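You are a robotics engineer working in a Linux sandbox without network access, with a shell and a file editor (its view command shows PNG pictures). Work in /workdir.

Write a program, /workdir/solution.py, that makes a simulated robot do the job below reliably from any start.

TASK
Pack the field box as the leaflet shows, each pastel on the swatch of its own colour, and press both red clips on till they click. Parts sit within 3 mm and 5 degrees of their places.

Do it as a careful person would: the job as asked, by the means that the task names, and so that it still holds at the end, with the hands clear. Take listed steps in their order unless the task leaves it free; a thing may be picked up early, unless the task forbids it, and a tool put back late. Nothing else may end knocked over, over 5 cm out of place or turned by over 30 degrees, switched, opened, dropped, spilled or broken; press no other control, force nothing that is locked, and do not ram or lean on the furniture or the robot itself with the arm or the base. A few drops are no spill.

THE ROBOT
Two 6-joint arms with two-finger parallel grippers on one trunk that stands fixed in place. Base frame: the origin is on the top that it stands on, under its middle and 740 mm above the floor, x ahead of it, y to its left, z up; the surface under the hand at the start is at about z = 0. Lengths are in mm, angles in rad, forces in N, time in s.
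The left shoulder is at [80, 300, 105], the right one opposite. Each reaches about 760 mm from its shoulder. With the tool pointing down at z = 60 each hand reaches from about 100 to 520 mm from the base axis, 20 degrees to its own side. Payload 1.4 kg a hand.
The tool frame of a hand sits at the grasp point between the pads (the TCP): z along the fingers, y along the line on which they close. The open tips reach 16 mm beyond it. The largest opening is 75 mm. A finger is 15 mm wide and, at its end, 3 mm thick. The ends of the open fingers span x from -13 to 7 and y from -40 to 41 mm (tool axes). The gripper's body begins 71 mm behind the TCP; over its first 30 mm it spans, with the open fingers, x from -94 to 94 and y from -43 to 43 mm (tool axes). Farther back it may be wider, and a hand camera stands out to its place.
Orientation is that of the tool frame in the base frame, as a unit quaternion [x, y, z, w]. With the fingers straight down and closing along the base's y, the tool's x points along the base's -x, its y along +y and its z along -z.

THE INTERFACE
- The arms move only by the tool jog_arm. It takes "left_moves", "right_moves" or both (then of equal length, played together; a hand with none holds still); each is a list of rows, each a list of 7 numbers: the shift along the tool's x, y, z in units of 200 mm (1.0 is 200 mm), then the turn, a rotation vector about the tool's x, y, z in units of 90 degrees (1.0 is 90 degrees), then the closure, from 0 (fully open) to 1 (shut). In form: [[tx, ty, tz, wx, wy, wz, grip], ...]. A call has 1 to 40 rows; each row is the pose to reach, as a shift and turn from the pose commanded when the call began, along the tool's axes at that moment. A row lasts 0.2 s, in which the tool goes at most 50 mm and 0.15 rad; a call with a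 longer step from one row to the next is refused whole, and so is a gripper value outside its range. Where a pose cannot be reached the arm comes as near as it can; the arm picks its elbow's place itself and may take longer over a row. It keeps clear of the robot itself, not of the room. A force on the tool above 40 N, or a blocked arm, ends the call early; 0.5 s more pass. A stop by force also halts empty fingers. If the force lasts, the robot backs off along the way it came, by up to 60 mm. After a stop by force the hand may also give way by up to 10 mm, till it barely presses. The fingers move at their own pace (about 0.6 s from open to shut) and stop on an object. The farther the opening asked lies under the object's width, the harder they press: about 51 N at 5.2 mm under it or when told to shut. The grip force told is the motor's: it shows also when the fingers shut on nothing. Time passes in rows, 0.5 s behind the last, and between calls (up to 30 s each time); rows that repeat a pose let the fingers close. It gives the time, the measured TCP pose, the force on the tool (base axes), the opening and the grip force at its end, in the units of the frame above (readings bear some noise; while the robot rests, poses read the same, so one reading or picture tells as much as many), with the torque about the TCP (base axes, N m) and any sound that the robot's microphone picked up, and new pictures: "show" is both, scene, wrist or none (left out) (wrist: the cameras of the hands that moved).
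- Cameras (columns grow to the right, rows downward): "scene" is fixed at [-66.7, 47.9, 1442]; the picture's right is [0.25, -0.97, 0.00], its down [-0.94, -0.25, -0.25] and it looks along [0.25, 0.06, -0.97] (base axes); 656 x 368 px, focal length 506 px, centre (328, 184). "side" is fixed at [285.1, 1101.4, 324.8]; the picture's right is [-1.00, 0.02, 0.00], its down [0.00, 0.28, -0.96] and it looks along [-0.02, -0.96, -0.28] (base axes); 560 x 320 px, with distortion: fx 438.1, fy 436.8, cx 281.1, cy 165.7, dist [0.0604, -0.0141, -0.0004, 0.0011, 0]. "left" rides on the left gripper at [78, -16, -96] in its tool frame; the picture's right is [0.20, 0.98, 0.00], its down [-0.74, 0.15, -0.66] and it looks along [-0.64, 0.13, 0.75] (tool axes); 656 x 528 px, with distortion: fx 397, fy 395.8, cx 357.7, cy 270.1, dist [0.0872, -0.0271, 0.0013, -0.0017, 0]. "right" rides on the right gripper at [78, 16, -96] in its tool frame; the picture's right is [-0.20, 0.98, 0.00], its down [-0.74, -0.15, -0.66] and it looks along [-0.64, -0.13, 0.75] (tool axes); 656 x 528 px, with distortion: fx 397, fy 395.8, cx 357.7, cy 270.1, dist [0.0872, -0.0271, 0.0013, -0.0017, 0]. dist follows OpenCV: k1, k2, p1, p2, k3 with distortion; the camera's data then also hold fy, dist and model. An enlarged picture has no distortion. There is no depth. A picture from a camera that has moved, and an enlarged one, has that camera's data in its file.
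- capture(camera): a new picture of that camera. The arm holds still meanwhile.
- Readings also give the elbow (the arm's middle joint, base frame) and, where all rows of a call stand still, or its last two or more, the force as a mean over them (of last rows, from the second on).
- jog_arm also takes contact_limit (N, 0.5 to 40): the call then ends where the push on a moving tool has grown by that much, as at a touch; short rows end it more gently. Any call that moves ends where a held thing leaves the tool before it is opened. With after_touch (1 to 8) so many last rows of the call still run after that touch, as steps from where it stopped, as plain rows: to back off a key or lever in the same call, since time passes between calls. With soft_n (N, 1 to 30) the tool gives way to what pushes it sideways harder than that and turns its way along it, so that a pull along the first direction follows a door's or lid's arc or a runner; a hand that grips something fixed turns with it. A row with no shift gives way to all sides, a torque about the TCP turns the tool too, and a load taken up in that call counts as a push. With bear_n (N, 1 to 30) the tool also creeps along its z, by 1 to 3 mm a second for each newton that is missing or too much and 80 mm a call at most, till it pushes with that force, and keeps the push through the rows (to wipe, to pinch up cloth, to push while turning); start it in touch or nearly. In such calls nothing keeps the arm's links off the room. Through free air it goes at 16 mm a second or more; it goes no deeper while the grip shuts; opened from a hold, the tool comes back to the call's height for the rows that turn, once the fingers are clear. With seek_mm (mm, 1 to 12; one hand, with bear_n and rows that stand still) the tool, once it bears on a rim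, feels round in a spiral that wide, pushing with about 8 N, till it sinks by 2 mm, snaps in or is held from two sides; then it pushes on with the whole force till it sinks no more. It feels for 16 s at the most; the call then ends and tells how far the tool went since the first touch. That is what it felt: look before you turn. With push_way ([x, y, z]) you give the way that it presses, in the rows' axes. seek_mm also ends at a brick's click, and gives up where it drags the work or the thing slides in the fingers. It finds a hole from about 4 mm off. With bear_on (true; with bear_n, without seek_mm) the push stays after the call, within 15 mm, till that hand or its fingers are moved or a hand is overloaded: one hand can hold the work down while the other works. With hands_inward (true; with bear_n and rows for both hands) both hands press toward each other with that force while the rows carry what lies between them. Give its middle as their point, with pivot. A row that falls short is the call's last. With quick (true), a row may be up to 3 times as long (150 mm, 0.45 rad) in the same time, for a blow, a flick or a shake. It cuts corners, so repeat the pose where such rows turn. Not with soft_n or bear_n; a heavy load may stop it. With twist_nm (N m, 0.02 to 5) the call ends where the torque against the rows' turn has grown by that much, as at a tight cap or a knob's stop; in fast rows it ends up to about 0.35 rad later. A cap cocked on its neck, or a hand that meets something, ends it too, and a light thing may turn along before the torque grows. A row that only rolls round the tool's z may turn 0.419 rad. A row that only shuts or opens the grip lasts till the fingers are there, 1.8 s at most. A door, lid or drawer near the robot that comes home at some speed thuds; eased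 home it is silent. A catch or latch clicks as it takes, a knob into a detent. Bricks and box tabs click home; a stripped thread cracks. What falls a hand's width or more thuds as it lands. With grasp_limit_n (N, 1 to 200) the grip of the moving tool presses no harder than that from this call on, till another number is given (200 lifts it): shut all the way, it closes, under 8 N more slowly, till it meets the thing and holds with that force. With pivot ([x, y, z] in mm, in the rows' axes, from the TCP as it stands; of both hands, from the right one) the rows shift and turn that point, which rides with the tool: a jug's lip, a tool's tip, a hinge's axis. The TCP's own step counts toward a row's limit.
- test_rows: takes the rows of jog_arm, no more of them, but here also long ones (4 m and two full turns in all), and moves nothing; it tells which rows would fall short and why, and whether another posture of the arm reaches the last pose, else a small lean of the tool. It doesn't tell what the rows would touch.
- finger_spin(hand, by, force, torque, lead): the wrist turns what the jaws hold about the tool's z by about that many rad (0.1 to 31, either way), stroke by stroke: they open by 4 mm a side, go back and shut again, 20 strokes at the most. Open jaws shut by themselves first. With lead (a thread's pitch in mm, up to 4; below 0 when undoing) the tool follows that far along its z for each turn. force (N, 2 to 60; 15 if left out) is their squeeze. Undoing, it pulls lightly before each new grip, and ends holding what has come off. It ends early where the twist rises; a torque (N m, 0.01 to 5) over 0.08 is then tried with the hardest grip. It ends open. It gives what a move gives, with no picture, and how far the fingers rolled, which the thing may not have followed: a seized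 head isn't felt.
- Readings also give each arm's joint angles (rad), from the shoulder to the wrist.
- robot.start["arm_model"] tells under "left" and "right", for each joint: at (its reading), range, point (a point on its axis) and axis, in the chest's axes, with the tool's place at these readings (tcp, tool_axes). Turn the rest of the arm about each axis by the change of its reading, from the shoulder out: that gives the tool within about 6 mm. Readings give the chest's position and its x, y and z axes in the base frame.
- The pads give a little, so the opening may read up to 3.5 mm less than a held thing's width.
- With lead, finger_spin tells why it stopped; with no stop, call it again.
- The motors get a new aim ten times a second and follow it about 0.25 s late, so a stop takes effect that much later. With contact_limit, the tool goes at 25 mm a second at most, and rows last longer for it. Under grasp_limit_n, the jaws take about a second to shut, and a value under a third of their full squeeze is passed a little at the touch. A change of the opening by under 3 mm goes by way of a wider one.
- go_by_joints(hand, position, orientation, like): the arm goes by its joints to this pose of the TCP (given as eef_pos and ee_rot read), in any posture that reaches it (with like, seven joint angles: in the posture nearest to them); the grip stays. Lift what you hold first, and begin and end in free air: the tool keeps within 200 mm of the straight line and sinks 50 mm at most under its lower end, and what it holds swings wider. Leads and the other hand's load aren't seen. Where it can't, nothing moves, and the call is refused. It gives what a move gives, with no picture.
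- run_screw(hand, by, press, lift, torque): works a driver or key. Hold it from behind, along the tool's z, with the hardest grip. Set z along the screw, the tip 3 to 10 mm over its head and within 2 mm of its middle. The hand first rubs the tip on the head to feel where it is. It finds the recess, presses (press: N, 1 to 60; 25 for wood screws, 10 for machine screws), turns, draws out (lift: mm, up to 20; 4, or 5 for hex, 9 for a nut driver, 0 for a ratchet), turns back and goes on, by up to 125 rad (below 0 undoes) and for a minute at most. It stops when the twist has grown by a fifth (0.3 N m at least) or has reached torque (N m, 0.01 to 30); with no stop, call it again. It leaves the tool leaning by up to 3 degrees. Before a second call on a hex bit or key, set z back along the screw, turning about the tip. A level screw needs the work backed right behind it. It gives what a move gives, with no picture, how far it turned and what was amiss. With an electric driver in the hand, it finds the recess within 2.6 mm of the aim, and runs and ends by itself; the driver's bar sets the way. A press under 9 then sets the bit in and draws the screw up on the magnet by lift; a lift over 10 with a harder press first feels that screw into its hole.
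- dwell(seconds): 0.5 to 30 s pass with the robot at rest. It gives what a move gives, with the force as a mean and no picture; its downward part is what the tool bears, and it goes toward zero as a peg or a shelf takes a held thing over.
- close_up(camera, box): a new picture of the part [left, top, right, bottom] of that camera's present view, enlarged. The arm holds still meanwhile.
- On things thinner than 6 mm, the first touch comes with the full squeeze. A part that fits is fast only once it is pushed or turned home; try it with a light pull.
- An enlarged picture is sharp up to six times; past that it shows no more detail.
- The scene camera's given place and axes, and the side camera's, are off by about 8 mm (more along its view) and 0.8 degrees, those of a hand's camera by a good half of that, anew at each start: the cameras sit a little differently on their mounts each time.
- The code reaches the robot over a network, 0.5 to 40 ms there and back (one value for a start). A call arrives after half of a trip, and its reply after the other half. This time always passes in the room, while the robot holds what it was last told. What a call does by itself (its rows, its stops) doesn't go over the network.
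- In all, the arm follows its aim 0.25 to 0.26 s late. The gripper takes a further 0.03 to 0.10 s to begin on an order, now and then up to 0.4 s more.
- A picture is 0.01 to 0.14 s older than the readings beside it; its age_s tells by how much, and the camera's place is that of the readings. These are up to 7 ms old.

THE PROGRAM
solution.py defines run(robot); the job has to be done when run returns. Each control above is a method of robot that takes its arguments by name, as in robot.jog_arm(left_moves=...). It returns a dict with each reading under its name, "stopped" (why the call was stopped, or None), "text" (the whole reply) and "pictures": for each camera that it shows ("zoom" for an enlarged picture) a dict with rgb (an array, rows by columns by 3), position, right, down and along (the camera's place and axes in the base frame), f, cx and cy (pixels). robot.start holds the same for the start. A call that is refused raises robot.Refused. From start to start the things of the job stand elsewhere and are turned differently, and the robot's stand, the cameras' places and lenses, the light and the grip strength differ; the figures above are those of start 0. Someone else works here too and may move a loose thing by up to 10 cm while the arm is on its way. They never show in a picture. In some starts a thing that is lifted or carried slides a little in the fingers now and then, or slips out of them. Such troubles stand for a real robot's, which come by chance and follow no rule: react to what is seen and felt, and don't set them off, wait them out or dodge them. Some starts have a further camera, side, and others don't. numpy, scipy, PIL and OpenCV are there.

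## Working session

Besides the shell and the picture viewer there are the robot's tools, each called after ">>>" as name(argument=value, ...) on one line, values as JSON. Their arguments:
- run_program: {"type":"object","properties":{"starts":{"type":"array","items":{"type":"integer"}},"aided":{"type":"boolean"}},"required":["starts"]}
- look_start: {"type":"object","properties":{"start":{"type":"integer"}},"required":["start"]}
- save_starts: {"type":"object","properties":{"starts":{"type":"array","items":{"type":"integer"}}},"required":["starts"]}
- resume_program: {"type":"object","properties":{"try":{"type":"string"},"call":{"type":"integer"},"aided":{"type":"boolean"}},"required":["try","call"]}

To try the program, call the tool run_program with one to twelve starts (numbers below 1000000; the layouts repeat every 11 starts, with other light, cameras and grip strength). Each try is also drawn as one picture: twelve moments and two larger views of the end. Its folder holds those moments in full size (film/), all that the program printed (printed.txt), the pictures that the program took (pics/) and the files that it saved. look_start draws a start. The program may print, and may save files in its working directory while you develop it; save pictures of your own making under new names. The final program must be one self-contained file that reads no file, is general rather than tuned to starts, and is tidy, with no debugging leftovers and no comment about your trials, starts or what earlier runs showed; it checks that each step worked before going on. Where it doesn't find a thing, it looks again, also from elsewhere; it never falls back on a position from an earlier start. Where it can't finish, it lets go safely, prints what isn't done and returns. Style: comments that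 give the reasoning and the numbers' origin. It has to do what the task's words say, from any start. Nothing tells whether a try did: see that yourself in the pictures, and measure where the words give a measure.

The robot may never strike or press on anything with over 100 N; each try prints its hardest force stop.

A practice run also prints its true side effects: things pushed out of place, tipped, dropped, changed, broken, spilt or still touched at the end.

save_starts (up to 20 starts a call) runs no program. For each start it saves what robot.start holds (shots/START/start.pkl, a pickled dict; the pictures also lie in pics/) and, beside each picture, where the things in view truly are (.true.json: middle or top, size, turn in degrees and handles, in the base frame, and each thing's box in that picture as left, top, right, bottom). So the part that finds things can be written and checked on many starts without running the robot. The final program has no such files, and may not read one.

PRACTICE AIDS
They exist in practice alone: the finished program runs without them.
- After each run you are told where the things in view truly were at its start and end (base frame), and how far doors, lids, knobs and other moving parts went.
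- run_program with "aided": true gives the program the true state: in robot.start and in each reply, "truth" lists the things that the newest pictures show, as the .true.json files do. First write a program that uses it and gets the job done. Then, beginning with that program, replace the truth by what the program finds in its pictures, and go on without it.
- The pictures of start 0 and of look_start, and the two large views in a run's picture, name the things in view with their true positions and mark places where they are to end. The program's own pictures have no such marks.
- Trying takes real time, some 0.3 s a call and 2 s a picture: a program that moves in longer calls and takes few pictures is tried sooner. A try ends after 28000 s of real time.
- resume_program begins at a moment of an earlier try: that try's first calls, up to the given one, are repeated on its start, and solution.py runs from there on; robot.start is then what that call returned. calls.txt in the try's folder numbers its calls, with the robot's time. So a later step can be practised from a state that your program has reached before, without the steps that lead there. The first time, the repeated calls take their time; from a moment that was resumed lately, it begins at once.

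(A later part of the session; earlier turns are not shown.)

View /workdir/v/a.png

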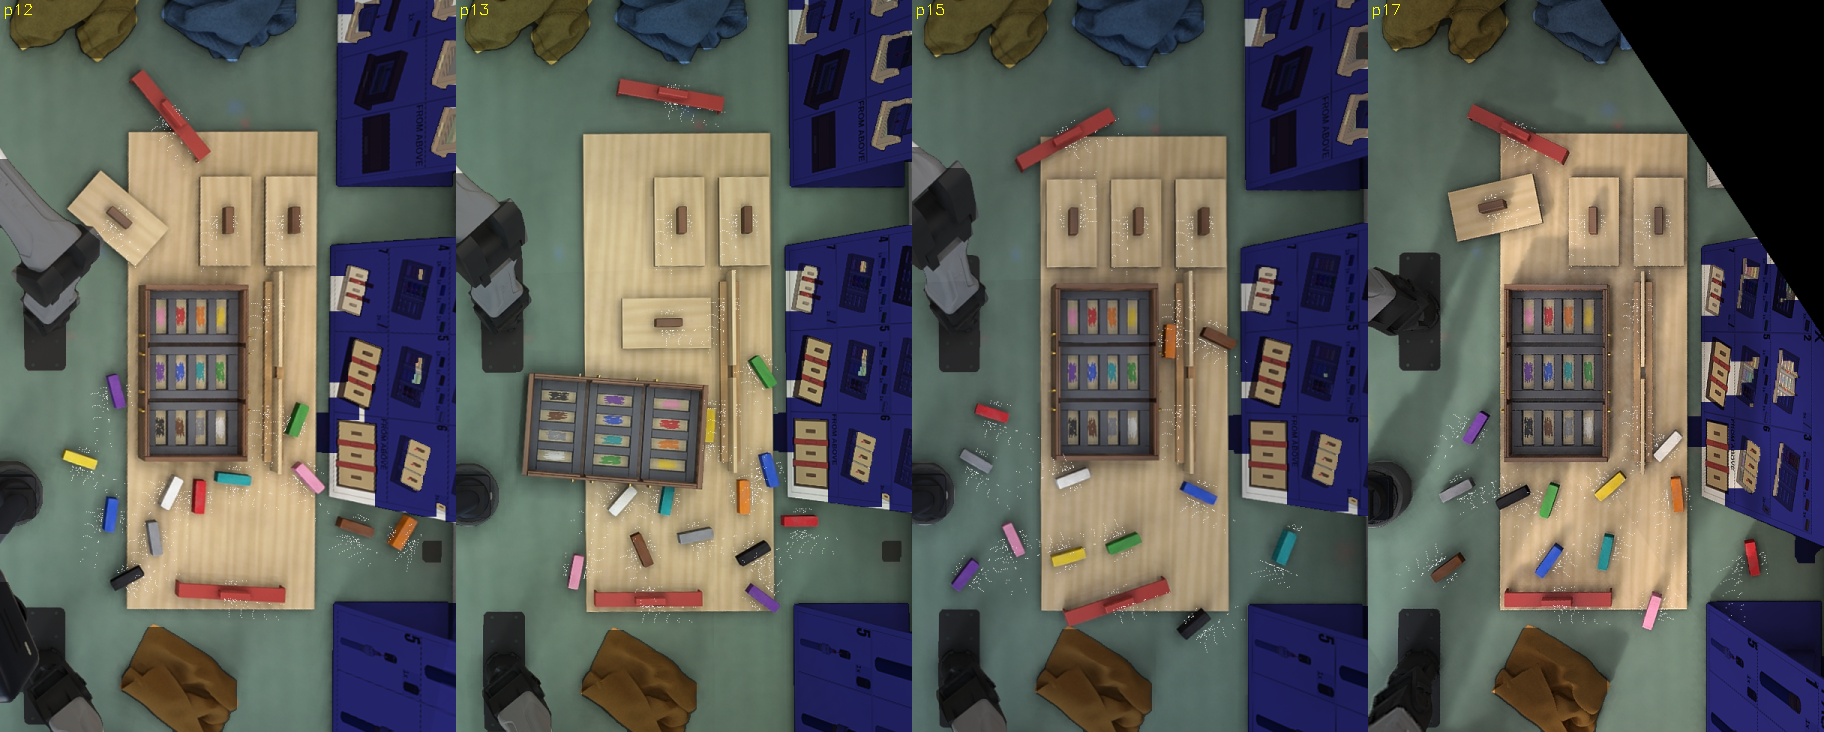

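```bash
cd /workdir && ls -la . src dev && wc -l src/* && cat src/a_geom.py src/b_kit.py
```

```text
.:
total 52
drwxr-xr-x  9 agent agent 4096 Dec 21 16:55 .
drwxr-xr-x 22 root  root  4096 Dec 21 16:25 ..
drwxr-xr-x  2 agent agent 4096 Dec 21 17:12 dev
-rw-r--r--  1 agent agent   98 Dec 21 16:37 env.sh
-rw-r--r--  1 agent agent  661 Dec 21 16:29 mont.py
drwxr-xr-x  2 agent agent 4096 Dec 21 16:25 pics
drwxr-xr-x 20 agent agent 4096 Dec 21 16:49 runs
drwxr-xr-x 13 agent agent 4096 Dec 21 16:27 shots
-rw-r--r--  1 agent agent 4922 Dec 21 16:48 solution.py
drwxr-xr-x  2 agent agent 4096 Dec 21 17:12 src
drwxr-xr-x  3 agent agent 4096 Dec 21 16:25 start0
drwxr-xr-x  2 agent agent 4096 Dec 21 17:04 v

dev:
total 148
drwxr-xr-x 2 agent agent 4096 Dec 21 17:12 .
drwxr-xr-x 9 agent agent 4096 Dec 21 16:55 ..
-rw-r--r-- 1 agent agent 4886 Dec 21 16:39 ba.py
-rw-r--r-- 1 agent agent 1059 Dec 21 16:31 e1.py
-rw-r--r-- 1 agent agent 1149 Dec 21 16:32 e2.py
-rw-r--r-- 1 agent agent  928 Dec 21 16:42 e3.py
-rw-r--r-- 1 agent agent  828 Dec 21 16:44 e4.py
-rw-r--r-- 1 agent agent 1196 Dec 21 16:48 e5.py
-rw-r--r-- 1 agent agent 6695 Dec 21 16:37 fit0.py
-rw-r--r-- 1 agent agent  931 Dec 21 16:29 k0.py
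-rw-r--r-- 1 agent agent 2047 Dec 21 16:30 kin.py
-rw-r--r-- 1 agent agent  972 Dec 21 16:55 lib.py
-rw-r--r-- 1 agent agent 1679 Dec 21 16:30 mv.py
-rw-r--r-- 1 agent agent  555 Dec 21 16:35 t1.py
-rw-r--r-- 1 agent agent 1479 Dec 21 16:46 t10.py
-rw-r--r-- 1 agent agent 1037 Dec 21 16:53 t11.py
-rw-r--r-- 1 agent agent  723 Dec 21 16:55 t12.py
-rw-r--r-- 1 agent agent 1063 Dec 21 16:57 t13.py
-rw-r--r-- 1 agent agent  557 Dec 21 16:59 t14.py
-rw-r--r-- 1 agent agent 1459 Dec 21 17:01 t15.py
-rw-r--r-- 1 agent agent 1134 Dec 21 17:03 t16.py
-rw-r--r-- 1 agent agent 1011 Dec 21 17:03 t17.py
-rw-r--r-- 1 agent agent  810 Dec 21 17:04 t18.py
-rw-r--r-- 1 agent agent 1382 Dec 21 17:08 t19.py
-rw-r--r-- 1 agent agent 1927 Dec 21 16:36 t2.py
-rw-r--r-- 1 agent agent 1129 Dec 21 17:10 t20.py
-rw-r--r-- 1 agent agent 1572 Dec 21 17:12 t21.py
-rw-r--r-- 1 agent agent  918 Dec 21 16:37 t3.py
-rw-r--r-- 1 agent agent  906 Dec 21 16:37 t4.py
-rw-r--r-- 1 agent agent  747 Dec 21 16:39 t5.py
-rw-r--r-- 1 agent agent 1110 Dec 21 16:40 t6.py
-rw-r--r-- 1 agent agent  772 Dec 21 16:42 t7.py
-rw-r--r-- 1 agent agent  712 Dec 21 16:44 t8.py
-rw-r--r-- 1 agent agent  740 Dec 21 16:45 t9.py
-rw-r--r-- 1 agent agent 2588 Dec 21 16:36 vis0.py

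src:
total 72
drwxr-xr-x 2 agent agent  4096 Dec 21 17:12 .
drwxr-xr-x 9 agent agent  4096 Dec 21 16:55 ..
-rw-r--r-- 1 agent agent  2131 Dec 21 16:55 a_geom.py
-rw-r--r-- 1 agent agent  7619 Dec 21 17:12 b_kit.py
-rw-r--r-- 1 agent agent 13573 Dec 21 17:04 c_fit.py
-rw-r--r-- 1 agent agent 13518 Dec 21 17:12 d_find.py
-rw-r--r-- 1 agent agent 10650 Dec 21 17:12 e_arm.py
-rw-r--r-- 1 agent agent  7454 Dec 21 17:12 f_plan.py
   80 src/a_geom.py
  142 src/b_kit.py
  250 src/c_fit.py
  238 src/d_find.py
  217 src/e_arm.py
  145 src/f_plan.py
 1072 total
"""Pack the field box: two dividers, twelve pastels, three covers, two clips.

The scene camera tells roughly where everything lies. The arms' readings are some degrees
off, so each arm is first calibrated on the box, and every grasp and every insertion is then
steered by fitting block models of the parts to the edges in that hand's own picture.
Lengths are in mm, angles in rad unless a name or call says degrees.
"""
import itertools

import cv2
import numpy as np
from scipy.optimize import least_squares, linear_sum_assignment
from scipy.spatial import ConvexHull
from scipy.spatial.transform import Rotation


class Setback(Exception):
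    """A step did not work; the scene is looked at anew and the step tried again."""


# ---------------------------------------------------------------- poses (4 x 4 matrices)

def rot(vector):
    return cv2.Rodrigues(np.asarray(vector, float))[0]


def rotvec(R):
    return Rotation.from_matrix(R).as_rotvec()


def pose(place=(0, 0, 0), R=np.eye(3)):
    T = np.eye(4)
    T[:3, :3], T[:3, 3] = R, place
    return T


def turn(x=0, y=0, z=0):
    """A pure turn, given as a rotation vector in degrees."""
    return pose(R=rot(np.radians([x, y, z])))


def inv(T):
    return pose(-T[:3, :3].T @ T[:3, 3], T[:3, :3].T)


def apply(T, points):
    return np.asarray(points, float) @ T[:3, :3].T + T[:3, 3]


def nudge(step):
    """The pose for six numbers: a shift, then a rotation vector."""
    return pose(step[:3], rot(step[3:]))


def gap(A, B):
    """The six numbers that lead from A to B, in A's axes."""
    D = inv(A) @ B
    return np.r_[D[:3, 3], rotvec(D[:3, :3])]


def spread(x, y, z, roll, pitch, yaw):
    """Standard deviations of a pose, given in mm and degrees."""
    return np.r_[x, y, z, np.radians([roll, pitch, yaw])]


def unit(v):
    return v / (np.linalg.norm(v, axis=-1, keepdims=True) + 1e-9)


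def grid(*axes):
    return np.stack(np.meshgrid(*axes, indexing='ij'), -1).reshape(-1, len(axes))


def heading(T):
    return np.degrees(np.arctan2(T[1, 0], T[0, 0]))


DOWN = turn(y=180)      # the tool with its fingers straight down, closing along y


# ---------------------------------------------------------------- the kit
# Every part is a stack of blocks with its origin in the middle of its underside and x along
# its length. Sizes and colours (sRGB, on a face that looks up) were measured in close-ups.

WALNUT, FOAM, PAPER = (119, 91, 77), (87, 89, 95), (145, 133, 110)
BRASS, PLYWOOD, LIME = (180, 140, 55), (185, 164, 127), (209, 190, 156)
LINING, CLIP_RED, FINGER_GREY = (38, 38, 40), (156, 62, 59), (52, 52, 52)
BOARD, BOARD_TOP = (170, 150, 116), 8           # the board that most of the kit lies on
PALETTE = {                                     # in the leaflet's order, bay after bay
    'pink': (212, 141, 173), 'red': (186, 50, 56), 'orange': (196, 114, 49),
    'yellow': (212, 186, 50), 'purple': (110, 65, 154), 'blue': (47, 83, 187),
    'teal': (41, 146, 151), 'green': (71, 138, 69), 'black': (41, 41, 44),
    'brown': (107, 70, 51), 'grey': (133, 134, 140), 'white': (218, 218, 215)}

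BAY, ROW = 92, 33                               # pitch of the bays (x) and of the pockets (y)
FLOOR, SWATCH, FOAM_TOP, RIM = 8, 12.3, 19.8, 39.8      # heights in the box
POCKETS = grid([-BAY, 0, BAY], ROW * (np.arange(4) - 1.5))


def block(x, y, z, colour, radius=0.3):
    """Low corner, high corner, colour, edge radius. A lone number spans both sides of 0."""
    x, y = ((-v, v) if np.isscalar(v) else sorted(v) for v in (x, y))
    return (x[0], y[0], z[0], x[1], y[1], z[1], *colour, radius)


def box_blocks():
    """The empty box. Its lead-in chamfers (1.5 wide, 3 deep) are modelled as steps."""
    blocks = [block(144, 84, (0, FLOOR), WALNUT)]
    for s in (-1, 1):
        blocks += [block((s * 134.8, s * 144), 84, (FLOOR, RIM - 3), WALNUT),
                   block((s * 136.3, s * 144), 84, (FLOOR, RIM), WALNUT),
                   block(136.3, (s * 79.3, s * 84), (FLOOR, RIM), WALNUT)]
        for x, u in grid([-BAY / 2, BAY / 2], [-1, 1]):
            blocks.append(block((x + u * 12.9, x + u * 16.8), (s * 84, s * 88), (20, RIM), BRASS))
    for x in (-BAY, 0, BAY):
        low, high = max(x - 42.6, -134.8), min(x + 42.6, 134.8)
        for s in (-1, 1):
            blocks += [block((low, high), (s * 75, s * 79.3), (FLOOR, RIM - 3), WALNUT),
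                       block((low + 1.5, high - 1.5), (s * 76.5, s * 79.3), (FLOOR, RIM), WALNUT),
                       block((x + s * 29.2, low if s < 0 else high), 75, (FLOOR, FOAM_TOP), FOAM)]
        ribs = np.r_[-75, grid(POCKETS[:4, 1], [-9.5, 9.5]).sum(1), 75].reshape(-1, 2)
        blocks += [block((x - 29.2, x + 29.2), rib, (FLOOR, FOAM_TOP), FOAM) for rib in ribs]
        blocks.append(block((x - 30, x + 30), 70, (FLOOR, SWATCH - 0.1), FOAM))
    blocks += [block((x - 28, x + 28), (y - 8.7, y + 8.7), (FLOOR, SWATCH), PAPER, 0)
               for x, y in POCKETS]
    return np.array(blocks)


def pastel_blocks(colour):
    return np.array([block(28, 8.5, (0, 17), colour, 1.5)])


BOX = box_blocks()
DIVIDER = np.array([block(78, 3, (0, 30), LIME, 0.4)])
COVER = np.array([block(73.2, 41.2, (0, 4), LINING), block(74, 42, (4, 10), PLYWOOD, 0.4),
                  block(22, 7, (8, 28), WALNUT, 1.5)])
CLIP = np.array([block(89, 12, (18, 22), CLIP_RED, 0.4), block((-89, -85), 12, (0, 19), CLIP_RED),
                 block((85, 89), 12, (0, 19), CLIP_RED), block(24, 6, (20, 36), CLIP_RED, 1.5)])


BOX_HULL = np.array([block(144, 84, (0, FOAM_TOP), WALNUT)]       # coarse, for keeping clear
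                    + [block((s * 134.8, s * 144), 84, (0, RIM), WALNUT) for s in (-1, 1)]
                    + [block(144, (s * 75, s * 86), (0, RIM), WALNUT) for s in (-1, 1)])


class Part:
    """A thing to be packed, what is known of it, and how it is handled.

    seat    its pose in the box when packed
    mark    the block whose top face it is searched by
    hold    the block that the fingers hold it by; `tip`: the fingertips' height on it
    along   how far from the middle it may be held, toward the end that the camera is on
    entry   how far above its seat it first meets the box
    """

    def __init__(self, kind, name, blocks, seat, mark, hold, tip, along, entry, force):
        self.kind, self.name, self.blocks, self.seat = kind, name, blocks, seat
        self.mark, self.hold, self.tip, self.along = blocks[mark], blocks[hold], tip, along
        self.entry, self.force = entry, force
        self.T = None           # where it lies loose, if that is known
        self.packed = False


def kit():
    """All parts in the leaflet's order."""
    def across(x, z):
        return pose((x, 0, z)) @ turn(z=90)
    # A divider is held off its middle so that the camera sees one end. A pastel is held by its
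    # upper half, which stands out of the foam, and gently, being chalk.
    return ([Part('divider', f'divider {k + 1}', DIVIDER, across(x, FLOOR), 0, 0, 15, (24, 32), RIM - FLOOR, 30)
             for k, x in enumerate((-BAY / 2, BAY / 2))]
            + [Part('pastel', f'{name} pastel', pastel_blocks(colour), pose((x, y, SWATCH)), 0, 0, 8,
                    (0, -9, 9, -17, 17), FOAM_TOP - SWATCH, 15)
               for (name, colour), (x, y) in zip(PALETTE.items(), POCKETS)]
            + [Part('cover', f'cover {k + 1}', COVER, across(x, RIM - 10), 2, 2, 13.5, (0,), 10, 30)
               for k, x in enumerate((-BAY, 0, BAY))]
            + [Part('clip', f'clip {k + 1}', CLIP, across(x, RIM - 18), 0, 3, 25, (0,), 18, 45)
               for k, x in enumerate((-BAY / 2, BAY / 2))])


def moved(blocks, T):
    """Blocks after a shift and quarter turns."""
    a, b = apply(T, blocks[:, :3]), apply(T, blocks[:, 3:6])
    return np.c_[np.minimum(a, b), np.maximum(a, b), blocks[:, 6:]]


def corners(blocks):
    return np.array([list(itertools.product(*zip(b[:3], b[3:6]))) for b in blocks])


# The outline of a finger as its camera sees it, from the root over the tip and back along the
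# fin: tool x, distance outward from the pad, tool z.
FINGER = np.array([
    (7, 25, -53), (7, 7.9, -13.3), (7, 2.6, 14), (3.1, 2.4, 15.8), (-0.3, 0, 16), (-3.3, 0, 15.3),
    (-6.6, 0, 13.5), (-11.2, 0, 7.1), (-16.1, 0, 2.6), (-20.7, 0.35, -3.3), (-25.6, 0.55, -9),
    (-32, 1.2, -13.6), (-36, 1.3, -20), (-40.7, 1.65, -26), (-46.4, 2, -31.8)])


def finger(points, side, opening):
    return (np.asarray(points, float) + [0, opening / 2, 0]) * [1, side, 1]


def hand_points(opening):
    """Points on the hand's underside, closer together toward the fingertips."""
    slices = [(15.5, -3, 4, 2.6), (13, -7, 7, 3), (7, -11, 7, 4.2), (2.5, -16, 7, 5), (-3, -21, 7, 6),
              (-9, -26, 7, 7), (-14, -32, 7, 8.2), (-20, -36, 7, 11), (-26, -41, 7, 13.5),
              (-32, -47, 7, 16), (-39, -66, 7, 19), (-46, -85, 7, 22), (-55, -90, 7, 25)]
    side = np.vstack([grid(np.linspace(a, b, int((b - a) / 7) + 2), [0, thick], [z]) for z, a, b, thick in slices])
    body = grid(np.linspace(-138, 20, 12), np.linspace(-45, 45, 7), [-68, -105])
    camera = grid([60, 78, 96], [-34, -17, 0, 17, 34], [-80, -115])
    return np.vstack([finger(side, -1, opening), finger(side, 1, opening), body, camera])


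def hand_solids(opening):
    """Convex pieces, as their corners in the tool frame, that block the hand camera's view."""
    tip = np.r_[FINGER[1:10], [(7, 0, 16), (7, 0, -13.3), (-25, 6, -13.3)]]
    root = np.r_[FINGER[:2], FINGER[9:], [(7, 0, -13.3), (7, 0, -60), (7, 25, -60), (-85, 2, -46),
                                          (-85, 25, -55), (-25, 6, -13.3), (-85, 0, -60)]]
    body = grid([-140, -12], [-70, 70], [-58, -150])
    return [finger(p, s, opening) for p in (tip, root) for s in (-1, 1)] + [body]
```

```bash
cd /workdir && cat src/c_fit.py
```

```text
# ---------------------------------------------------------------- fitting models to pictures

class View:
    """A picture without lens distortion, and the pose T of its camera."""

    def __init__(self, image, focal, centre, T, valid, gain=1.0):
        self.focal, self.centre = np.array(focal, float), np.array(centre, float)
        self.T, self.raw, self.valid, self.gain = T, image, valid, gain
        self.image = cv2.GaussianBlur(image / np.float32(gain), (0, 0), 0.7)    # against grain
        self.solids = []        # whatever hides the scene, as half-spaces in the camera's frame

    @classmethod
    def of(cls, picture, T=None, gain=1.0):
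        image = picture['rgb']
        valid = np.ones(image.shape[:2], np.uint8)
        focal = picture['f'], picture.get('fy', picture['f'])
        centre = picture['cx'] - 0.5, picture['cy'] - 0.5       # OpenCV counts pixel middles
        if 'dist' in picture:
            K = np.array([[focal[0], 0, centre[0]], [0, focal[1], centre[1]], [0, 0, 1]])
            maps = cv2.initUndistortRectifyMap(K, np.array(picture['dist'], float), None, K,
                                               valid.shape[::-1], cv2.CV_32FC1)
            image = cv2.remap(image, *maps, cv2.INTER_CUBIC, borderMode=cv2.BORDER_REPLICATE)
            valid = cv2.remap(valid, *maps, cv2.INTER_NEAREST)
        return cls(image, focal, centre, camera_pose(picture) if T is None else T, valid, gain)

    def project(self, points):
        p = apply(inv(self.T), points)
        return p[..., :2] / np.maximum(p[..., 2:], 1) * self.focal + self.centre

    def rays(self, pixels):
        xy = (np.asarray(pixels, float) - self.centre) / self.focal
        return np.concatenate([xy, np.ones_like(xy[..., :1])], -1) @ self.T[:3, :3].T

    def on_level(self, pixels, z):
        d = self.rays(pixels)
        return self.T[:3, 3] + d * (z - self.T[2, 3]) / np.minimum(d[..., 2:], -1e-3)

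    def colours(self, pixels):
        return sample(self.image, pixels)

    def hide(self, T, solids):
        """From now on skip what lies behind these convex pieces, given in the frame T."""
        self.solids += [ConvexHull(apply(inv(self.T) @ T, s)).equations for s in solids]

    def sees(self, points, margin=1.0):
        seen = sample(self.valid, self.project(points), cv2.INTER_NEAREST) > 0
        p = apply(inv(self.T), points)
        for planes in self.solids:
            rate = p @ planes[:, :3].T
            t = (margin - planes[:, 3]) / np.where(abs(rate) < 1e-9, 1e-9, rate)
            enter = np.where(rate < 0, t, 0).max(1)
            seen &= enter > np.where(rate >= 0, t, 1).min(1).clip(max=1)
        return seen & (p[:, 2] > 20)


def camera_pose(picture):
    U, _, V = np.linalg.svd(np.c_[picture['right'], picture['down'], picture['along']])
    return pose(picture['position'], U @ V)


def sample(image, pixels, mode=cv2.INTER_LINEAR):
    """The image's values at any array of pixels; 0 outside of it."""
    pixels = np.asarray(pixels, np.float32)
    shape = pixels.shape[:-1] + image.shape[2:]
    if not pixels.size:
        return np.zeros(shape, image.dtype)
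    rows = pixels.reshape(-1, pixels.shape[-2] if pixels.ndim > 2 else 1, 2)
    return cv2.remap(image, rows, None, mode).reshape(shape)


def cast(blocks, eye, points):
    """For the rays from the eye through the points: the block hit first (-1: none), and
    the colour seen there, with upright faces at 0.6 of a top face's brightness."""
    d = points - eye
    slope = (1 / np.where(abs(d) < 1e-9, 1e-9, d)).T
    depth, which, top = np.full(len(d), np.inf), np.full(len(d), -1), np.zeros(len(d), bool)
    for k, b in enumerate(blocks):
        low, high = (b[:3] - eye)[:, None] * slope, (b[3:6] - eye)[:, None] * slope
        near = np.minimum(low, high)
        enter = near.max(0)
        hit = (enter <= np.maximum(low, high).min(0)) & (enter > 0) & (enter < depth)
        depth[hit], which[hit], top[hit] = enter[hit], k, near[2, hit] == enter[hit]
    return which, blocks[which, 6:9] * np.where(top, 1, 0.6)[:, None]


def likeness(seen, colour):
    """1 where a colour seen could be this one, shaded or with some glare; toward 0 where not."""
    colour = np.asarray(colour, np.float32)
    hue, tint = (c - c.mean(-1, keepdims=True) for c in (seen, colour))
    level = (seen.mean(-1) + 10) / (colour.mean(-1) + 10)
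    shade = level.clip(0.4, 1.4)
    size = np.linalg.norm(tint, axis=-1)
    share = ((hue * tint).sum(-1) / (size ** 2 + 1)).clip(0.55 * shade.clip(max=1), 1.3 * shade)
    off = np.linalg.norm(hue - share[..., None] * tint, axis=-1)
    allowed = 4 + shade * (0.09 * colour.mean(-1) + 0.14 * size)
    return 1 / (1 + (off / allowed) ** 4 + (np.log(level / shade) / 0.35) ** 2)


class Edges:
    """Points on the edges of a model that a view should show, with the colours on both sides."""

    def __init__(self, view, T, points, along, outward, inner, outer):
        keep = view.sees(apply(T, points + outward)) & view.sees(apply(T, points - outward))
        self.view = view
        self.points, self.along, self.outward = points[keep], along[keep], outward[keep]
        self.inner, self.outer = inner[keep], outer[keep]       # outer is nan where not known

    @classmethod
    def of_blocks(cls, view, T, blocks, others=None):
        """The blocks' edges every 3 mm; `others` hide and back them but are not fitted."""
        eye = apply(inv(T), view.T[:3, 3])
        rows = []
        for k, b in enumerate(blocks):
            for axis in range(3):
                half = (b[3 + axis] - b[axis]) / 2 - b[9] - 1
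                count = int(half / 1.5)
                steps = ((np.arange(count) + 0.5) / max(count, 1) * 2 - 1) * half
                rows.append(grid([k], [axis], [-1, 1], [-1, 1], steps))
        k, axis, s1, s2, step = np.vstack(rows).T
        k, axis = k.astype(int), axis.astype(int)
        b, along = blocks[k], np.eye(3)[axis]
        n1, n2 = np.eye(3)[(axis + 1) % 3] * s1[:, None], np.eye(3)[(axis + 2) % 3] * s2[:, None]
        radius = b[:, 9:]
        core = (b[:, :3] + b[:, 3:6]) / 2 + along * step[:, None]
        core += ((b[:, 3:6] - b[:, :3]) / 2 - radius) * (n1 + n2)
        front1, front2 = (((eye - core) * n).sum(1, keepdims=True) > radius for n in (n1, n2))
        outward = unit(np.cross(along, eye - core))
        outward *= np.sign((outward * np.where(front1, n2, n1)).sum(1, keepdims=True))
        # A rounded edge shows at its middle between two faces in view, else at its outline.
        points = core + radius * np.where(front1 & front2, (n1 + n2) / np.sqrt(2), outward)
        keep = (front1 | front2)[:, 0]
        keep[keep] = view.sees(apply(T, points[keep]))
        k, points, along, outward, radius = (a[keep] for a in (k, points, along, outward, radius))

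        scene = blocks if others is None else np.vstack([blocks, others])
        pixel = np.linalg.norm(points - eye, axis=1, keepdims=True) / view.focal[0]
        keep = cast(scene, eye, points - outward * 0.05)[0] == k
        points, along, outward, radius, pixel = (a[keep] for a in (points, along, outward, radius, pixel))
        inner = cast(scene, eye, points - outward * 1.6 * pixel)[1]
        behind, outer = cast(scene, eye, points + outward * (1.6 * pixel + 0.42 * radius))
        keep = (behind < 0) | (np.linalg.norm(outer - inner, axis=1) > 20)
        outer[behind < 0] = np.nan
        return cls(view, T, *(a[keep] for a in (points, along, outward, inner, outer)))

    def scan(self, T, reach):
        """Rate the places up to `reach` mm to both sides of each point as its edge (0 to 1)."""
        view, R = self.view, T[:3, :3]
        points = apply(T, self.points)
        self.at = view.project(points)
        tangent = unit(view.project(points + 0.1 * self.along @ R.T) - self.at)
        self.normal = tangent[:, ::-1] * [-1, 1]
        rate = ((view.project(points + 0.1 * self.outward @ R.T) - self.at) * self.normal).sum(1)
        self.normal *= np.sign(rate)[:, None]
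        self.scale = abs(rate) * 10                                     # pixels per mm
        n = int(2 * reach * np.median(self.scale)) + 2
        self.offsets = np.arange(-n, n + 1) / 2                         # half-pixel steps
        line = self.at[:, None] + np.arange(-n - 5, n + 6)[:, None] / 2 * self.normal[:, None]
        seen = sum(view.colours(line + a * tangent[:, None]) for a in (-1.5, 0, 1.5)) / 3
        step = seen[:, 7:-3] - seen[:, 3:-7]
        known = ~np.isnan(self.outer[:, 0])
        self.strength = np.empty(step.shape[:2], np.float32)
        # Between two known colours the step must go the right way; against an unknown
        # background, the inner side must have the part's colour and the outer rather not.
        change = (self.outer - self.inner)[known]
        full = np.linalg.norm(change, axis=1, keepdims=True).clip(40, 110) * 0.3
        self.strength[known] = (step[known] * unit(change)[:, None]).sum(2).clip(0) / full
        like = likeness(seen[~known], self.inner[~known, None])
        self.strength[~known] = (np.linalg.norm(step[~known], axis=2) / 18
                                 * like[:, :-10] * (1 - 0.5 * like[:, 10:]))
        inside = sample(view.valid, line, cv2.INTER_NEAREST)
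        self.strength *= inside[:, :-10] * inside[:, 10:]

    def match(self, T, reach):
        """The plane through the camera and the best edge near each point, and a weight."""
        self.scan(T, reach)
        s, index = self.strength, np.arange(len(self.at))
        peak = (s[:, 1:-1] >= s[:, :-2]) & (s[:, 1:-1] > s[:, 2:])
        near = np.exp(-(self.offsets[1:-1] / (reach * self.scale[:, None] + 1)) ** 2)
        merit = peak * s[:, 1:-1].clip(max=1.5) * near
        k = merit.argmax(1) + 1
        before, best, after = s[index, k - 1], s[index, k], s[index, k + 1]
        offset = self.offsets[k] + ((before - after) / (before - 2 * best + after - 1e-9) / 4).clip(-1, 1)
        rays = self.view.rays(self.at + offset[:, None] * self.normal)
        self.planes = unit(np.cross(rays, self.along @ T[:3, :3].T))
        self.weight = (merit.max(1) > 0) * ((best - 0.2) / 0.6).clip(0, 1)

    def misses(self, T):
        return ((apply(T, self.points) - self.view.T[:3, 3]) * self.planes).sum(1)


class Fit:
    """The pose T of a model that best explains the edges in some views, near a guess.

    `edges` gives the model's Edges for a view and a pose. `doubt` holds the standard deviations
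    of the guess in the model's own axes. `support` is the share of the edges that were found
    where they should be; `sure` is the inverse covariance that the views alone give.
    """

    def __init__(self, views, edges, guess, doubt, start=None, reach=4.0):
        self.T = guess if start is None else start
        self.support, self.count, self.sure = 0.0, 0, np.zeros((6, 6))
        for stage, width in enumerate([reach * 0.7 ** k for k in range(9) if reach * 0.7 ** k > 1] + [0.8]):
            if stage % 3 == 0:
                self.sets = [e for e in (edges(v, self.T) for v in views) if len(e.points) > 3]
                if not self.sets:
                    return
                if stage == 0 and start is None:
                    self.T = self.search(doubt)
            for e in self.sets:
                e.match(self.T, width)
            for _ in range(3):
                self.improve(guess, doubt, width / 2)
        found = np.concatenate([e.weight * (abs(e.misses(self.T)) < 0.5 + 0.7 / e.scale) for e in self.sets])
        self.support, self.count = found.mean(), len(found)

    def search(self, doubt):
        """Try all shifts and turns in the model's own plane within 2.5 deviations."""
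        e = self.sets[0]
        arm = np.linalg.norm(e.points[:, :2], axis=1).max()
        span = 2.5 * doubt[[0, 1, 5]] * [1, 1, arm]
        pitch = max(1.0, span.max() / 9)
        tries = grid(*(np.arange(-(s // pitch), s // pitch + 1) * pitch for s in span)) / [1, 1, arm]
        e.scan(self.T, np.hypot(*span[:2]) + span[2] / 2)
        pick = slice(None, None, len(e.points) // 300 + 1)
        width = int(pitch * np.median(e.scale)) * 2 + 1
        merit = cv2.blur(cv2.dilate(e.strength[pick].clip(max=1), np.ones((1, width))), (width, 1))
        rates = np.c_[e.outward[:, :2], np.cross(e.points, e.outward)[:, 2]] * e.scale[:, None] * 2
        columns = (tries @ rates[pick].T + len(e.offsets) / 2).astype(int).clip(0, len(e.offsets) - 1)
        score = merit[np.arange(len(merit)), columns].mean(1)
        x, y, yaw = tries[(score - 0.004 * ((tries / doubt[[0, 1, 5]]) ** 2).sum(1)).argmax()]
        return self.T @ nudge([x, y, 0, 0, 0, yaw])

    def improve(self, guess, doubt, tolerance):
        """One robust Gauss-Newton step. A point counts as good to 0.7 mm, although it is found
        far more finely, because neighbours share the model's errors."""
        self.sure, pull = np.zeros((6, 6)), np.zeros(6)
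        for e in self.sets:
            miss, normals = e.misses(self.T), e.planes @ self.T[:3, :3]
            J = np.c_[normals, np.cross(e.points, normals)]
            weight = e.weight / (1 + (miss / tolerance) ** 2) / 0.7 ** 2
            self.sure += J.T @ (J * weight[:, None])
            pull -= J.T @ (weight * miss)
        pull += gap(self.T, guess) / doubt ** 2
        self.T = self.T @ nudge(np.linalg.solve(self.sure + np.diag(doubt ** -2.0), pull))


def fit_blocks(views, blocks, guess, doubt, others=None, **options):
    return Fit(views, lambda v, T: Edges.of_blocks(v, T, blocks, others), guess, doubt, **options)
```

```bash
cd /workdir && cat src/d_find.py
```

```text
# ---------------------------------------------------------------- finding parts anywhere

class Plan(View):
    """Pictures from one place, joined and turned into a view straight down on a region."""
    LEVEL = 20          # about the height of the parts' tops
    PIXEL = 1.25        # mm; a divider's top is then five pixels wide

    def __init__(self, views, low, high):
        eye = views[0].T[:3, 3]
        size = tuple(int(n) for n in (np.array(high) - low) / self.PIXEL)
        focal = (eye[2] - self.LEVEL) / self.PIXEL
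        self.T, self.focal = pose(eye) @ turn(x=180), np.array([focal, focal])
        self.centre = np.array([eye[0] - low[0], high[1] - eye[1]]) / self.PIXEL
        image, valid = np.zeros((size[1], size[0], 3), np.uint8), np.zeros(size[::-1], np.uint8)
        rays = self.rays([(0, 0), (1, 0), (0, 1)])
        for v in views:
            K = np.array([[v.focal[0], 0, v.centre[0]], [0, v.focal[1], v.centre[1]], [0, 0, 1]])
            H = K @ v.T[:3, :3].T @ np.c_[rays[1] - rays[0], rays[2] - rays[0], rays[0]]
            inner = cv2.erode(v.valid, np.ones((5, 5)), borderValue=0)
            seen = cv2.warpPerspective(inner, H, size, flags=cv2.WARP_INVERSE_MAP) > 0
            image[seen] = cv2.warpPerspective(v.raw, H, size, flags=cv2.WARP_INVERSE_MAP | cv2.INTER_CUBIC)[seen]
            valid[seen] = 1
        super().__init__(image, self.focal, self.centre, self.T, valid, views[0].gain)
        self.solids = [np.c_[s[:, :3] @ views[0].T[:3, :3].T @ self.T[:3, :3], s[:, 3]] for s in views[0].solids]
        self.grounds = self.bare_ground()
        if self.grounds[1].any():       # the board serves as the colour reference
            self.image *= np.float32(BOARD / np.median(self.image[self.grounds[1] > 0], 0)).clip(0.6, 1.6)
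        # For 16 directions: how clear an edge runs across it at or next to each pixel, 0 to 15.
        gx, gy = (cv2.Sobel(self.image, cv2.CV_32F, *d, scale=1 / 8) for d in ((1, 0), (0, 1)))
        xx, xy, yy = (cv2.transform(a * b, np.ones((1, 3))) for a, b in ((gx, gx), (gx, gy), (gy, gy)))
        self.across = []
        for angle in np.arange(16) * np.pi / 16:
            c, s = float(np.cos(angle)), float(np.sin(angle))
            power = 3 * (c * c * xx + 2 * c * s * xy + s * s * yy) - 2 * (xx + yy)
            clear = np.sqrt(power.clip(0))
            clear = (16.5 * clear / (clear + 7)).clip(max=15).astype(np.uint8)
            self.across.append(cv2.dilate(clear, np.ones((3, 3))))

    def bare_ground(self):
        """Masks of the two commonest tints within the arms' easy reach: table and board.
        Tints are used since shadows and patches of sun change them little."""
        smooth = cv2.blur(self.image, (3, 3)) + 3
        tint = (smooth[..., :2] / smooth.sum(2, keepdims=True) * 200).astype(np.uint8)
        rest = (self.valid > 0) & (smooth[..., 1] > 35)
        reach = int(self.project((500, 0, self.LEVEL))[0])
        masks = []
        for _ in range(2):
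            counts = cv2.calcHist([tint[:, :reach]], [0, 1], rest[:, :reach].astype(np.uint8), [200, 200], [0, 200] * 2)
            peak = np.array(cv2.minMaxLoc(cv2.GaussianBlur(counts, (0, 0), 1))[3][::-1])
            mask = rest & (np.linalg.norm((tint - peak.astype(np.float32)) / [6, 3.5], axis=2) < 1)
            masks.append((np.linalg.norm(peak - 200 * np.array(BOARD[:2]) / sum(BOARD)), mask))
            rest = rest & ~mask
        return [mask.astype(np.uint8) for _, mask in sorted(masks, key=lambda m: -m[0])]

    def ground_shares(self, points):
        """How many of these points show the bare table, and how many the bare board."""
        pixels = self.project(points)
        return np.array([sample(mask, pixels, cv2.INTER_NEAREST).mean() for mask in self.grounds])

    def even(self, points):
        """Whether no edge runs through these points."""
        pixels = self.project(points)
        return (np.max([sample(m, pixels, cv2.INTER_NEAREST) for m in self.across[::2]], 0) > 7).mean() < 0.04

    def grounded(self, T, blocks):
        """T moved along the line of sight to the height of the ground round the part."""
        table, board = self.ground_shares(apply(T, ring(blocks))) + 0.01
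        sight = T[:3, 3] - self.T[:3, 3]
        return pose(sight * (BOARD_TOP * board / (table + board) - T[2, 3]) / sight[2]) @ T

    def map_clutter(self, known):
        """Note the big things that are neither ground nor one of the known (pose, blocks)."""
        other = self.valid & ~(self.grounds[0] | self.grounds[1])
        for T, blocks in known:
            outline = cv2.convexHull(self.project(apply(T, corners(blocks))).reshape(-1, 2).astype(np.int32))
            cv2.fillConvexPoly(other, outline, 0)
            cv2.polylines(other, [outline], True, 0, 5)
        other = cv2.morphologyEx(cv2.morphologyEx(other, cv2.MORPH_CLOSE, np.ones((5, 5))), cv2.MORPH_OPEN, np.ones((21, 21)))
        paper = (self.image.min(2) > 0.75 * self.image.max(2)) & (self.image[..., 1] > 110)
        count, labels, _, middles = cv2.connectedComponentsWithStats(other)
        leaflets = np.isin(labels, [k for k in range(1, count) if paper[labels == k].mean() > 0.3
                                    and self.on_level(middles[k], 0)[0] > 200])
        self.distances = [cv2.distanceTransform((mask == 0).astype(np.uint8), cv2.DIST_L2, 3) * self.PIXEL
                          for mask in (leaflets, other)]
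        first = np.where(leaflets.any(1), leaflets.argmax(1), 9999).astype(np.float32)
        first = cv2.erode(first[:, None], np.ones((161, 1)))[:, 0]
        self.feet = self.on_level(np.c_[first, np.arange(len(first))], 0)[:, 0]

    def clutter_gap(self, points):
        """How far points are from that clutter. Leaflets lean back from their lower edge at
        about 57 degrees; anything else, such as a cloth, is taken to be 45 mm high."""
        pixels = self.project(points).clip(0, np.array(self.valid.shape[::-1]) - 1.01)
        beside_leaflet, beside_any = (sample(d, pixels) for d in self.distances)
        foot = self.feet[pixels[:, 1].astype(int)]
        above_leaflet = 0.545 * points[:, 2] - 0.84 * (points[:, 0] - foot)
        return np.minimum(np.maximum(beside_leaflet, above_leaflet), np.maximum(beside_any, points[:, 2] - 45))

    def rectangles(self, top, count):
        """The best places for the top face of this block, as (score, pose) with its part
        standing at z = 4, midway between table and board."""
        level = top[5] + 4
        half = (top[3:5] - top[9] / 3) * self.focal[0] / (self.T[2, 3] - level)
        pad = int(np.hypot(*half)) + 2
        maps = [np.pad(m, pad) for m in self.across]
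        rows, columns = self.valid.shape
        best, which = np.zeros((rows, columns), np.uint16), np.zeros((rows, columns), np.uint8)
        angles = np.linspace(0, np.pi, int(min(half[0], 70) * 1.2), endpoint=False)
        for index, angle in enumerate(angles):
            axes = np.array([[np.cos(angle), np.sin(angle)], [-np.sin(angle), np.cos(angle)]])
            pairs = []
            for k in (0, 1):
                edge = maps[int(round(angle / np.pi * 16) + 8 * k) % 16]
                sides = []
                for sign in (-1, 1):
                    total = np.zeros((rows, columns), np.uint8)
                    for t in np.linspace(-1, 1, 8) * max(half[1 - k] - 3, 0.5):
                        u, v = np.round(pad + sign * half[k] * axes[k] + t * axes[1 - k]).astype(int)
                        total += edge[v:v + rows, u:u + columns]
                    sides.append(total)
                pairs.append(cv2.multiply(*sides, scale=1 / 60))
            score = cv2.multiply(*pairs, dtype=cv2.CV_16U)
            which = cv2.max(which, cv2.compare(score, best, cv2.CMP_GT) & index)
            best = cv2.max(best, score)
        found = []
        for _ in range(count):
            _, score, _, (u, v) = cv2.minMaxLoc(best)
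            cv2.circle(best, (u, v), int(min(half[1], 12)) + 3, 0, -1)
            place = self.on_level((u, v), level) - [0, 0, top[5]]
            found.append(((score / 240 ** 2) ** 0.25, pose(place) @ turn(z=-np.degrees(angles[which[v, u]]))))
        return found


def colour_at(view, T, x, y, z):
    """The median colour on a patch of a part, or None where it is hidden."""
    points = apply(T, grid(x, y, [z]))
    points = points[view.sees(points)]
    return np.median(view.colours(view.project(points)), 0) if len(points) > 3 else None


def swatch_colours(view, box):
    return [colour_at(view, box, np.linspace(x - 13, x + 13, 9), [y - 3, y, y + 3], SWATCH) for x, y in POCKETS]


def colour_distance(seen, colour):
    """In deviations. Sun and shade change the brightness by some 13 %, the tint by some 5 %."""
    sheen = 15 + 0.3 * np.max(colour, -1, keepdims=True)      # swamps a strong colour's weak channels
    d = np.log(seen + sheen) - np.log(colour + sheen)
    level = d.mean(-1, keepdims=True)
    return np.sqrt((((d - level) / 0.05) ** 2).sum(-1) + (level[..., 0] / 0.13) ** 2)


def surface(view, T, blocks):
    """Points spread over the box that are in view, and the colours that they should show."""
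    points = grid(np.arange(-150, 151, 5.3), np.arange(-90, 91, 4.1), [FOAM_TOP])
    points = points[view.sees(apply(T, points), 3)]
    which, colours = cast(blocks, apply(inv(T), view.T[:3, 3]), points)
    return apply(T, points[which >= 0]), colours[which >= 0]


def camera_gain(view, T):
    """By how much a camera shows the empty box's foam and walls brighter, per colour."""
    points, colours = surface(view, T, BOX)
    plain = (colours == FOAM).all(1) | (colours == WALNUT).all(1)
    return view.gain * np.median(view.colours(view.project(points[plain])) / colours[plain], 0)


def slide_box(view, T, blocks, reach):
    """Shift and turn the box on the table till its colours fit the picture best. Its edges
    alone would not do from afar, since they repeat with the pockets."""
    points, colours = surface(view, T, blocks)
    points, colours = points[::3], np.log(colours[::3] + 15)
    image = np.log(cv2.GaussianBlur(view.image, (0, 0), 2) + 15)
    shifts = grid(*[np.arange(-reach, reach + 1, 4)] * 2, [0])

    def misfit(pixels):
        d = sample(image, pixels) - colours
        level = d.mean(-1, keepdims=True)
        cost = (((d - level) / 0.2) ** 2).sum(-1) + ((level[..., 0] - np.median(level, 1)) / 0.5) ** 2
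        return cost.clip(max=1).mean(1)
    best = []
    for angle in (-6, -3, 0, 3, 6):
        spin = T @ turn(z=angle) @ inv(T)
        costs = np.concatenate([misfit(view.project(apply(spin, points) + part[:, None]))
                                for part in np.array_split(shifts, 20)])
        best.append((costs.min(), pose(shifts[costs.argmin()]) @ spin @ T))
    return min(best, key=lambda b: b[0])[1]


def footprint(blocks, margin, step=6.0):
    """Points that cover the ground under these blocks and a margin round them."""
    low, high = blocks[:, :2].min(0) - margin, blocks[:, 3:5].max(0) + margin
    return grid(*(np.linspace(a, b, int((b - a) / step) + 2) for a, b in zip(low, high)), [0])


def ring(blocks):
    points = footprint(blocks, 16)
    return points[(abs(points[:, :2]) > blocks[:, 3:5].max(0) + 7).any(1)]


def sightings(plan, parts):
    """Where the plan shows these parts of one kind: a pose or None for each."""
    model = parts[0]
    x, y, z = model.mark[3:6]
    patch = grid(np.linspace(5 - x, x - 5, 9), np.linspace(-1, 1, 3) * max(y - 5, 1), [z])
    surround = ring(model.blocks)
    colours = np.array([p.mark[6:9] for p in parts])
    found = []
    for shape, T in plan.rectangles(model.mark, 250 if model.kind in ('pastel', 'cover') else 60):
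        seen = plan.colours(plan.project(apply(T, patch)))
        colour = np.median(seen, 0)
        # A part is of one colour all over, which tells it from swatches and print, and it has
        # bare ground round it, which tells it from pictures on the leaflets and from the box.
        mottle = np.percentile(np.linalg.norm(seen - colour, axis=1), 75) / (0.06 * colour.max() + 5)
        bare = plan.ground_shares(apply(T, surround)).sum()
        cost = 8 * (1 - shape) + 1.5 * mottle + 8 * max(0.55 - bare, 0)
        if cost + colour_distance(colour, colours).min() < 9 and plan.sees(apply(T, patch)).mean() > 0.4:
            found.append((cost, colour, T))
    found.sort(key=lambda f: f[0] + colour_distance(f[1], colours).min())
    kept = []
    for cost, colour, T in found[:3 * len(parts) + 6]:
        blocks = pastel_blocks(colour) if model.kind == 'pastel' else model.blocks
        fit = fit_blocks([plan], blocks, plan.grounded(T, blocks), spread(2.5, 2, 1, 2, 3, 3), reach=3)
        kept.append((cost + 8 * (1 - fit.support), colour, fit.T))
    kept.sort(key=lambda f: f[0] + colour_distance(f[1], colours).min())
    apart = []
    for cost, colour, T in kept:
        size = model.blocks[:, 3:5].max(0) * [1.7, 1.5] + [0, 3]
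        if all((abs(apply(inv(other), T[:3, 3])[:2]) > size).any() for _, _, other in apart):
            apart.append((cost, colour, T))
    costs = np.array([cost + colour_distance(colour, colours) for cost, colour, _ in apart]).reshape(-1, len(parts))
    costs = np.vstack([costs, np.full((len(parts),) * 2, 12.0)])        # rows for "not seen"
    rows, columns = linear_sum_assignment(costs)
    poses = [None] * len(parts)
    for row, column in zip(rows, columns):
        poses[column] = apart[row][2] if row < len(apart) else None
    return poses
```

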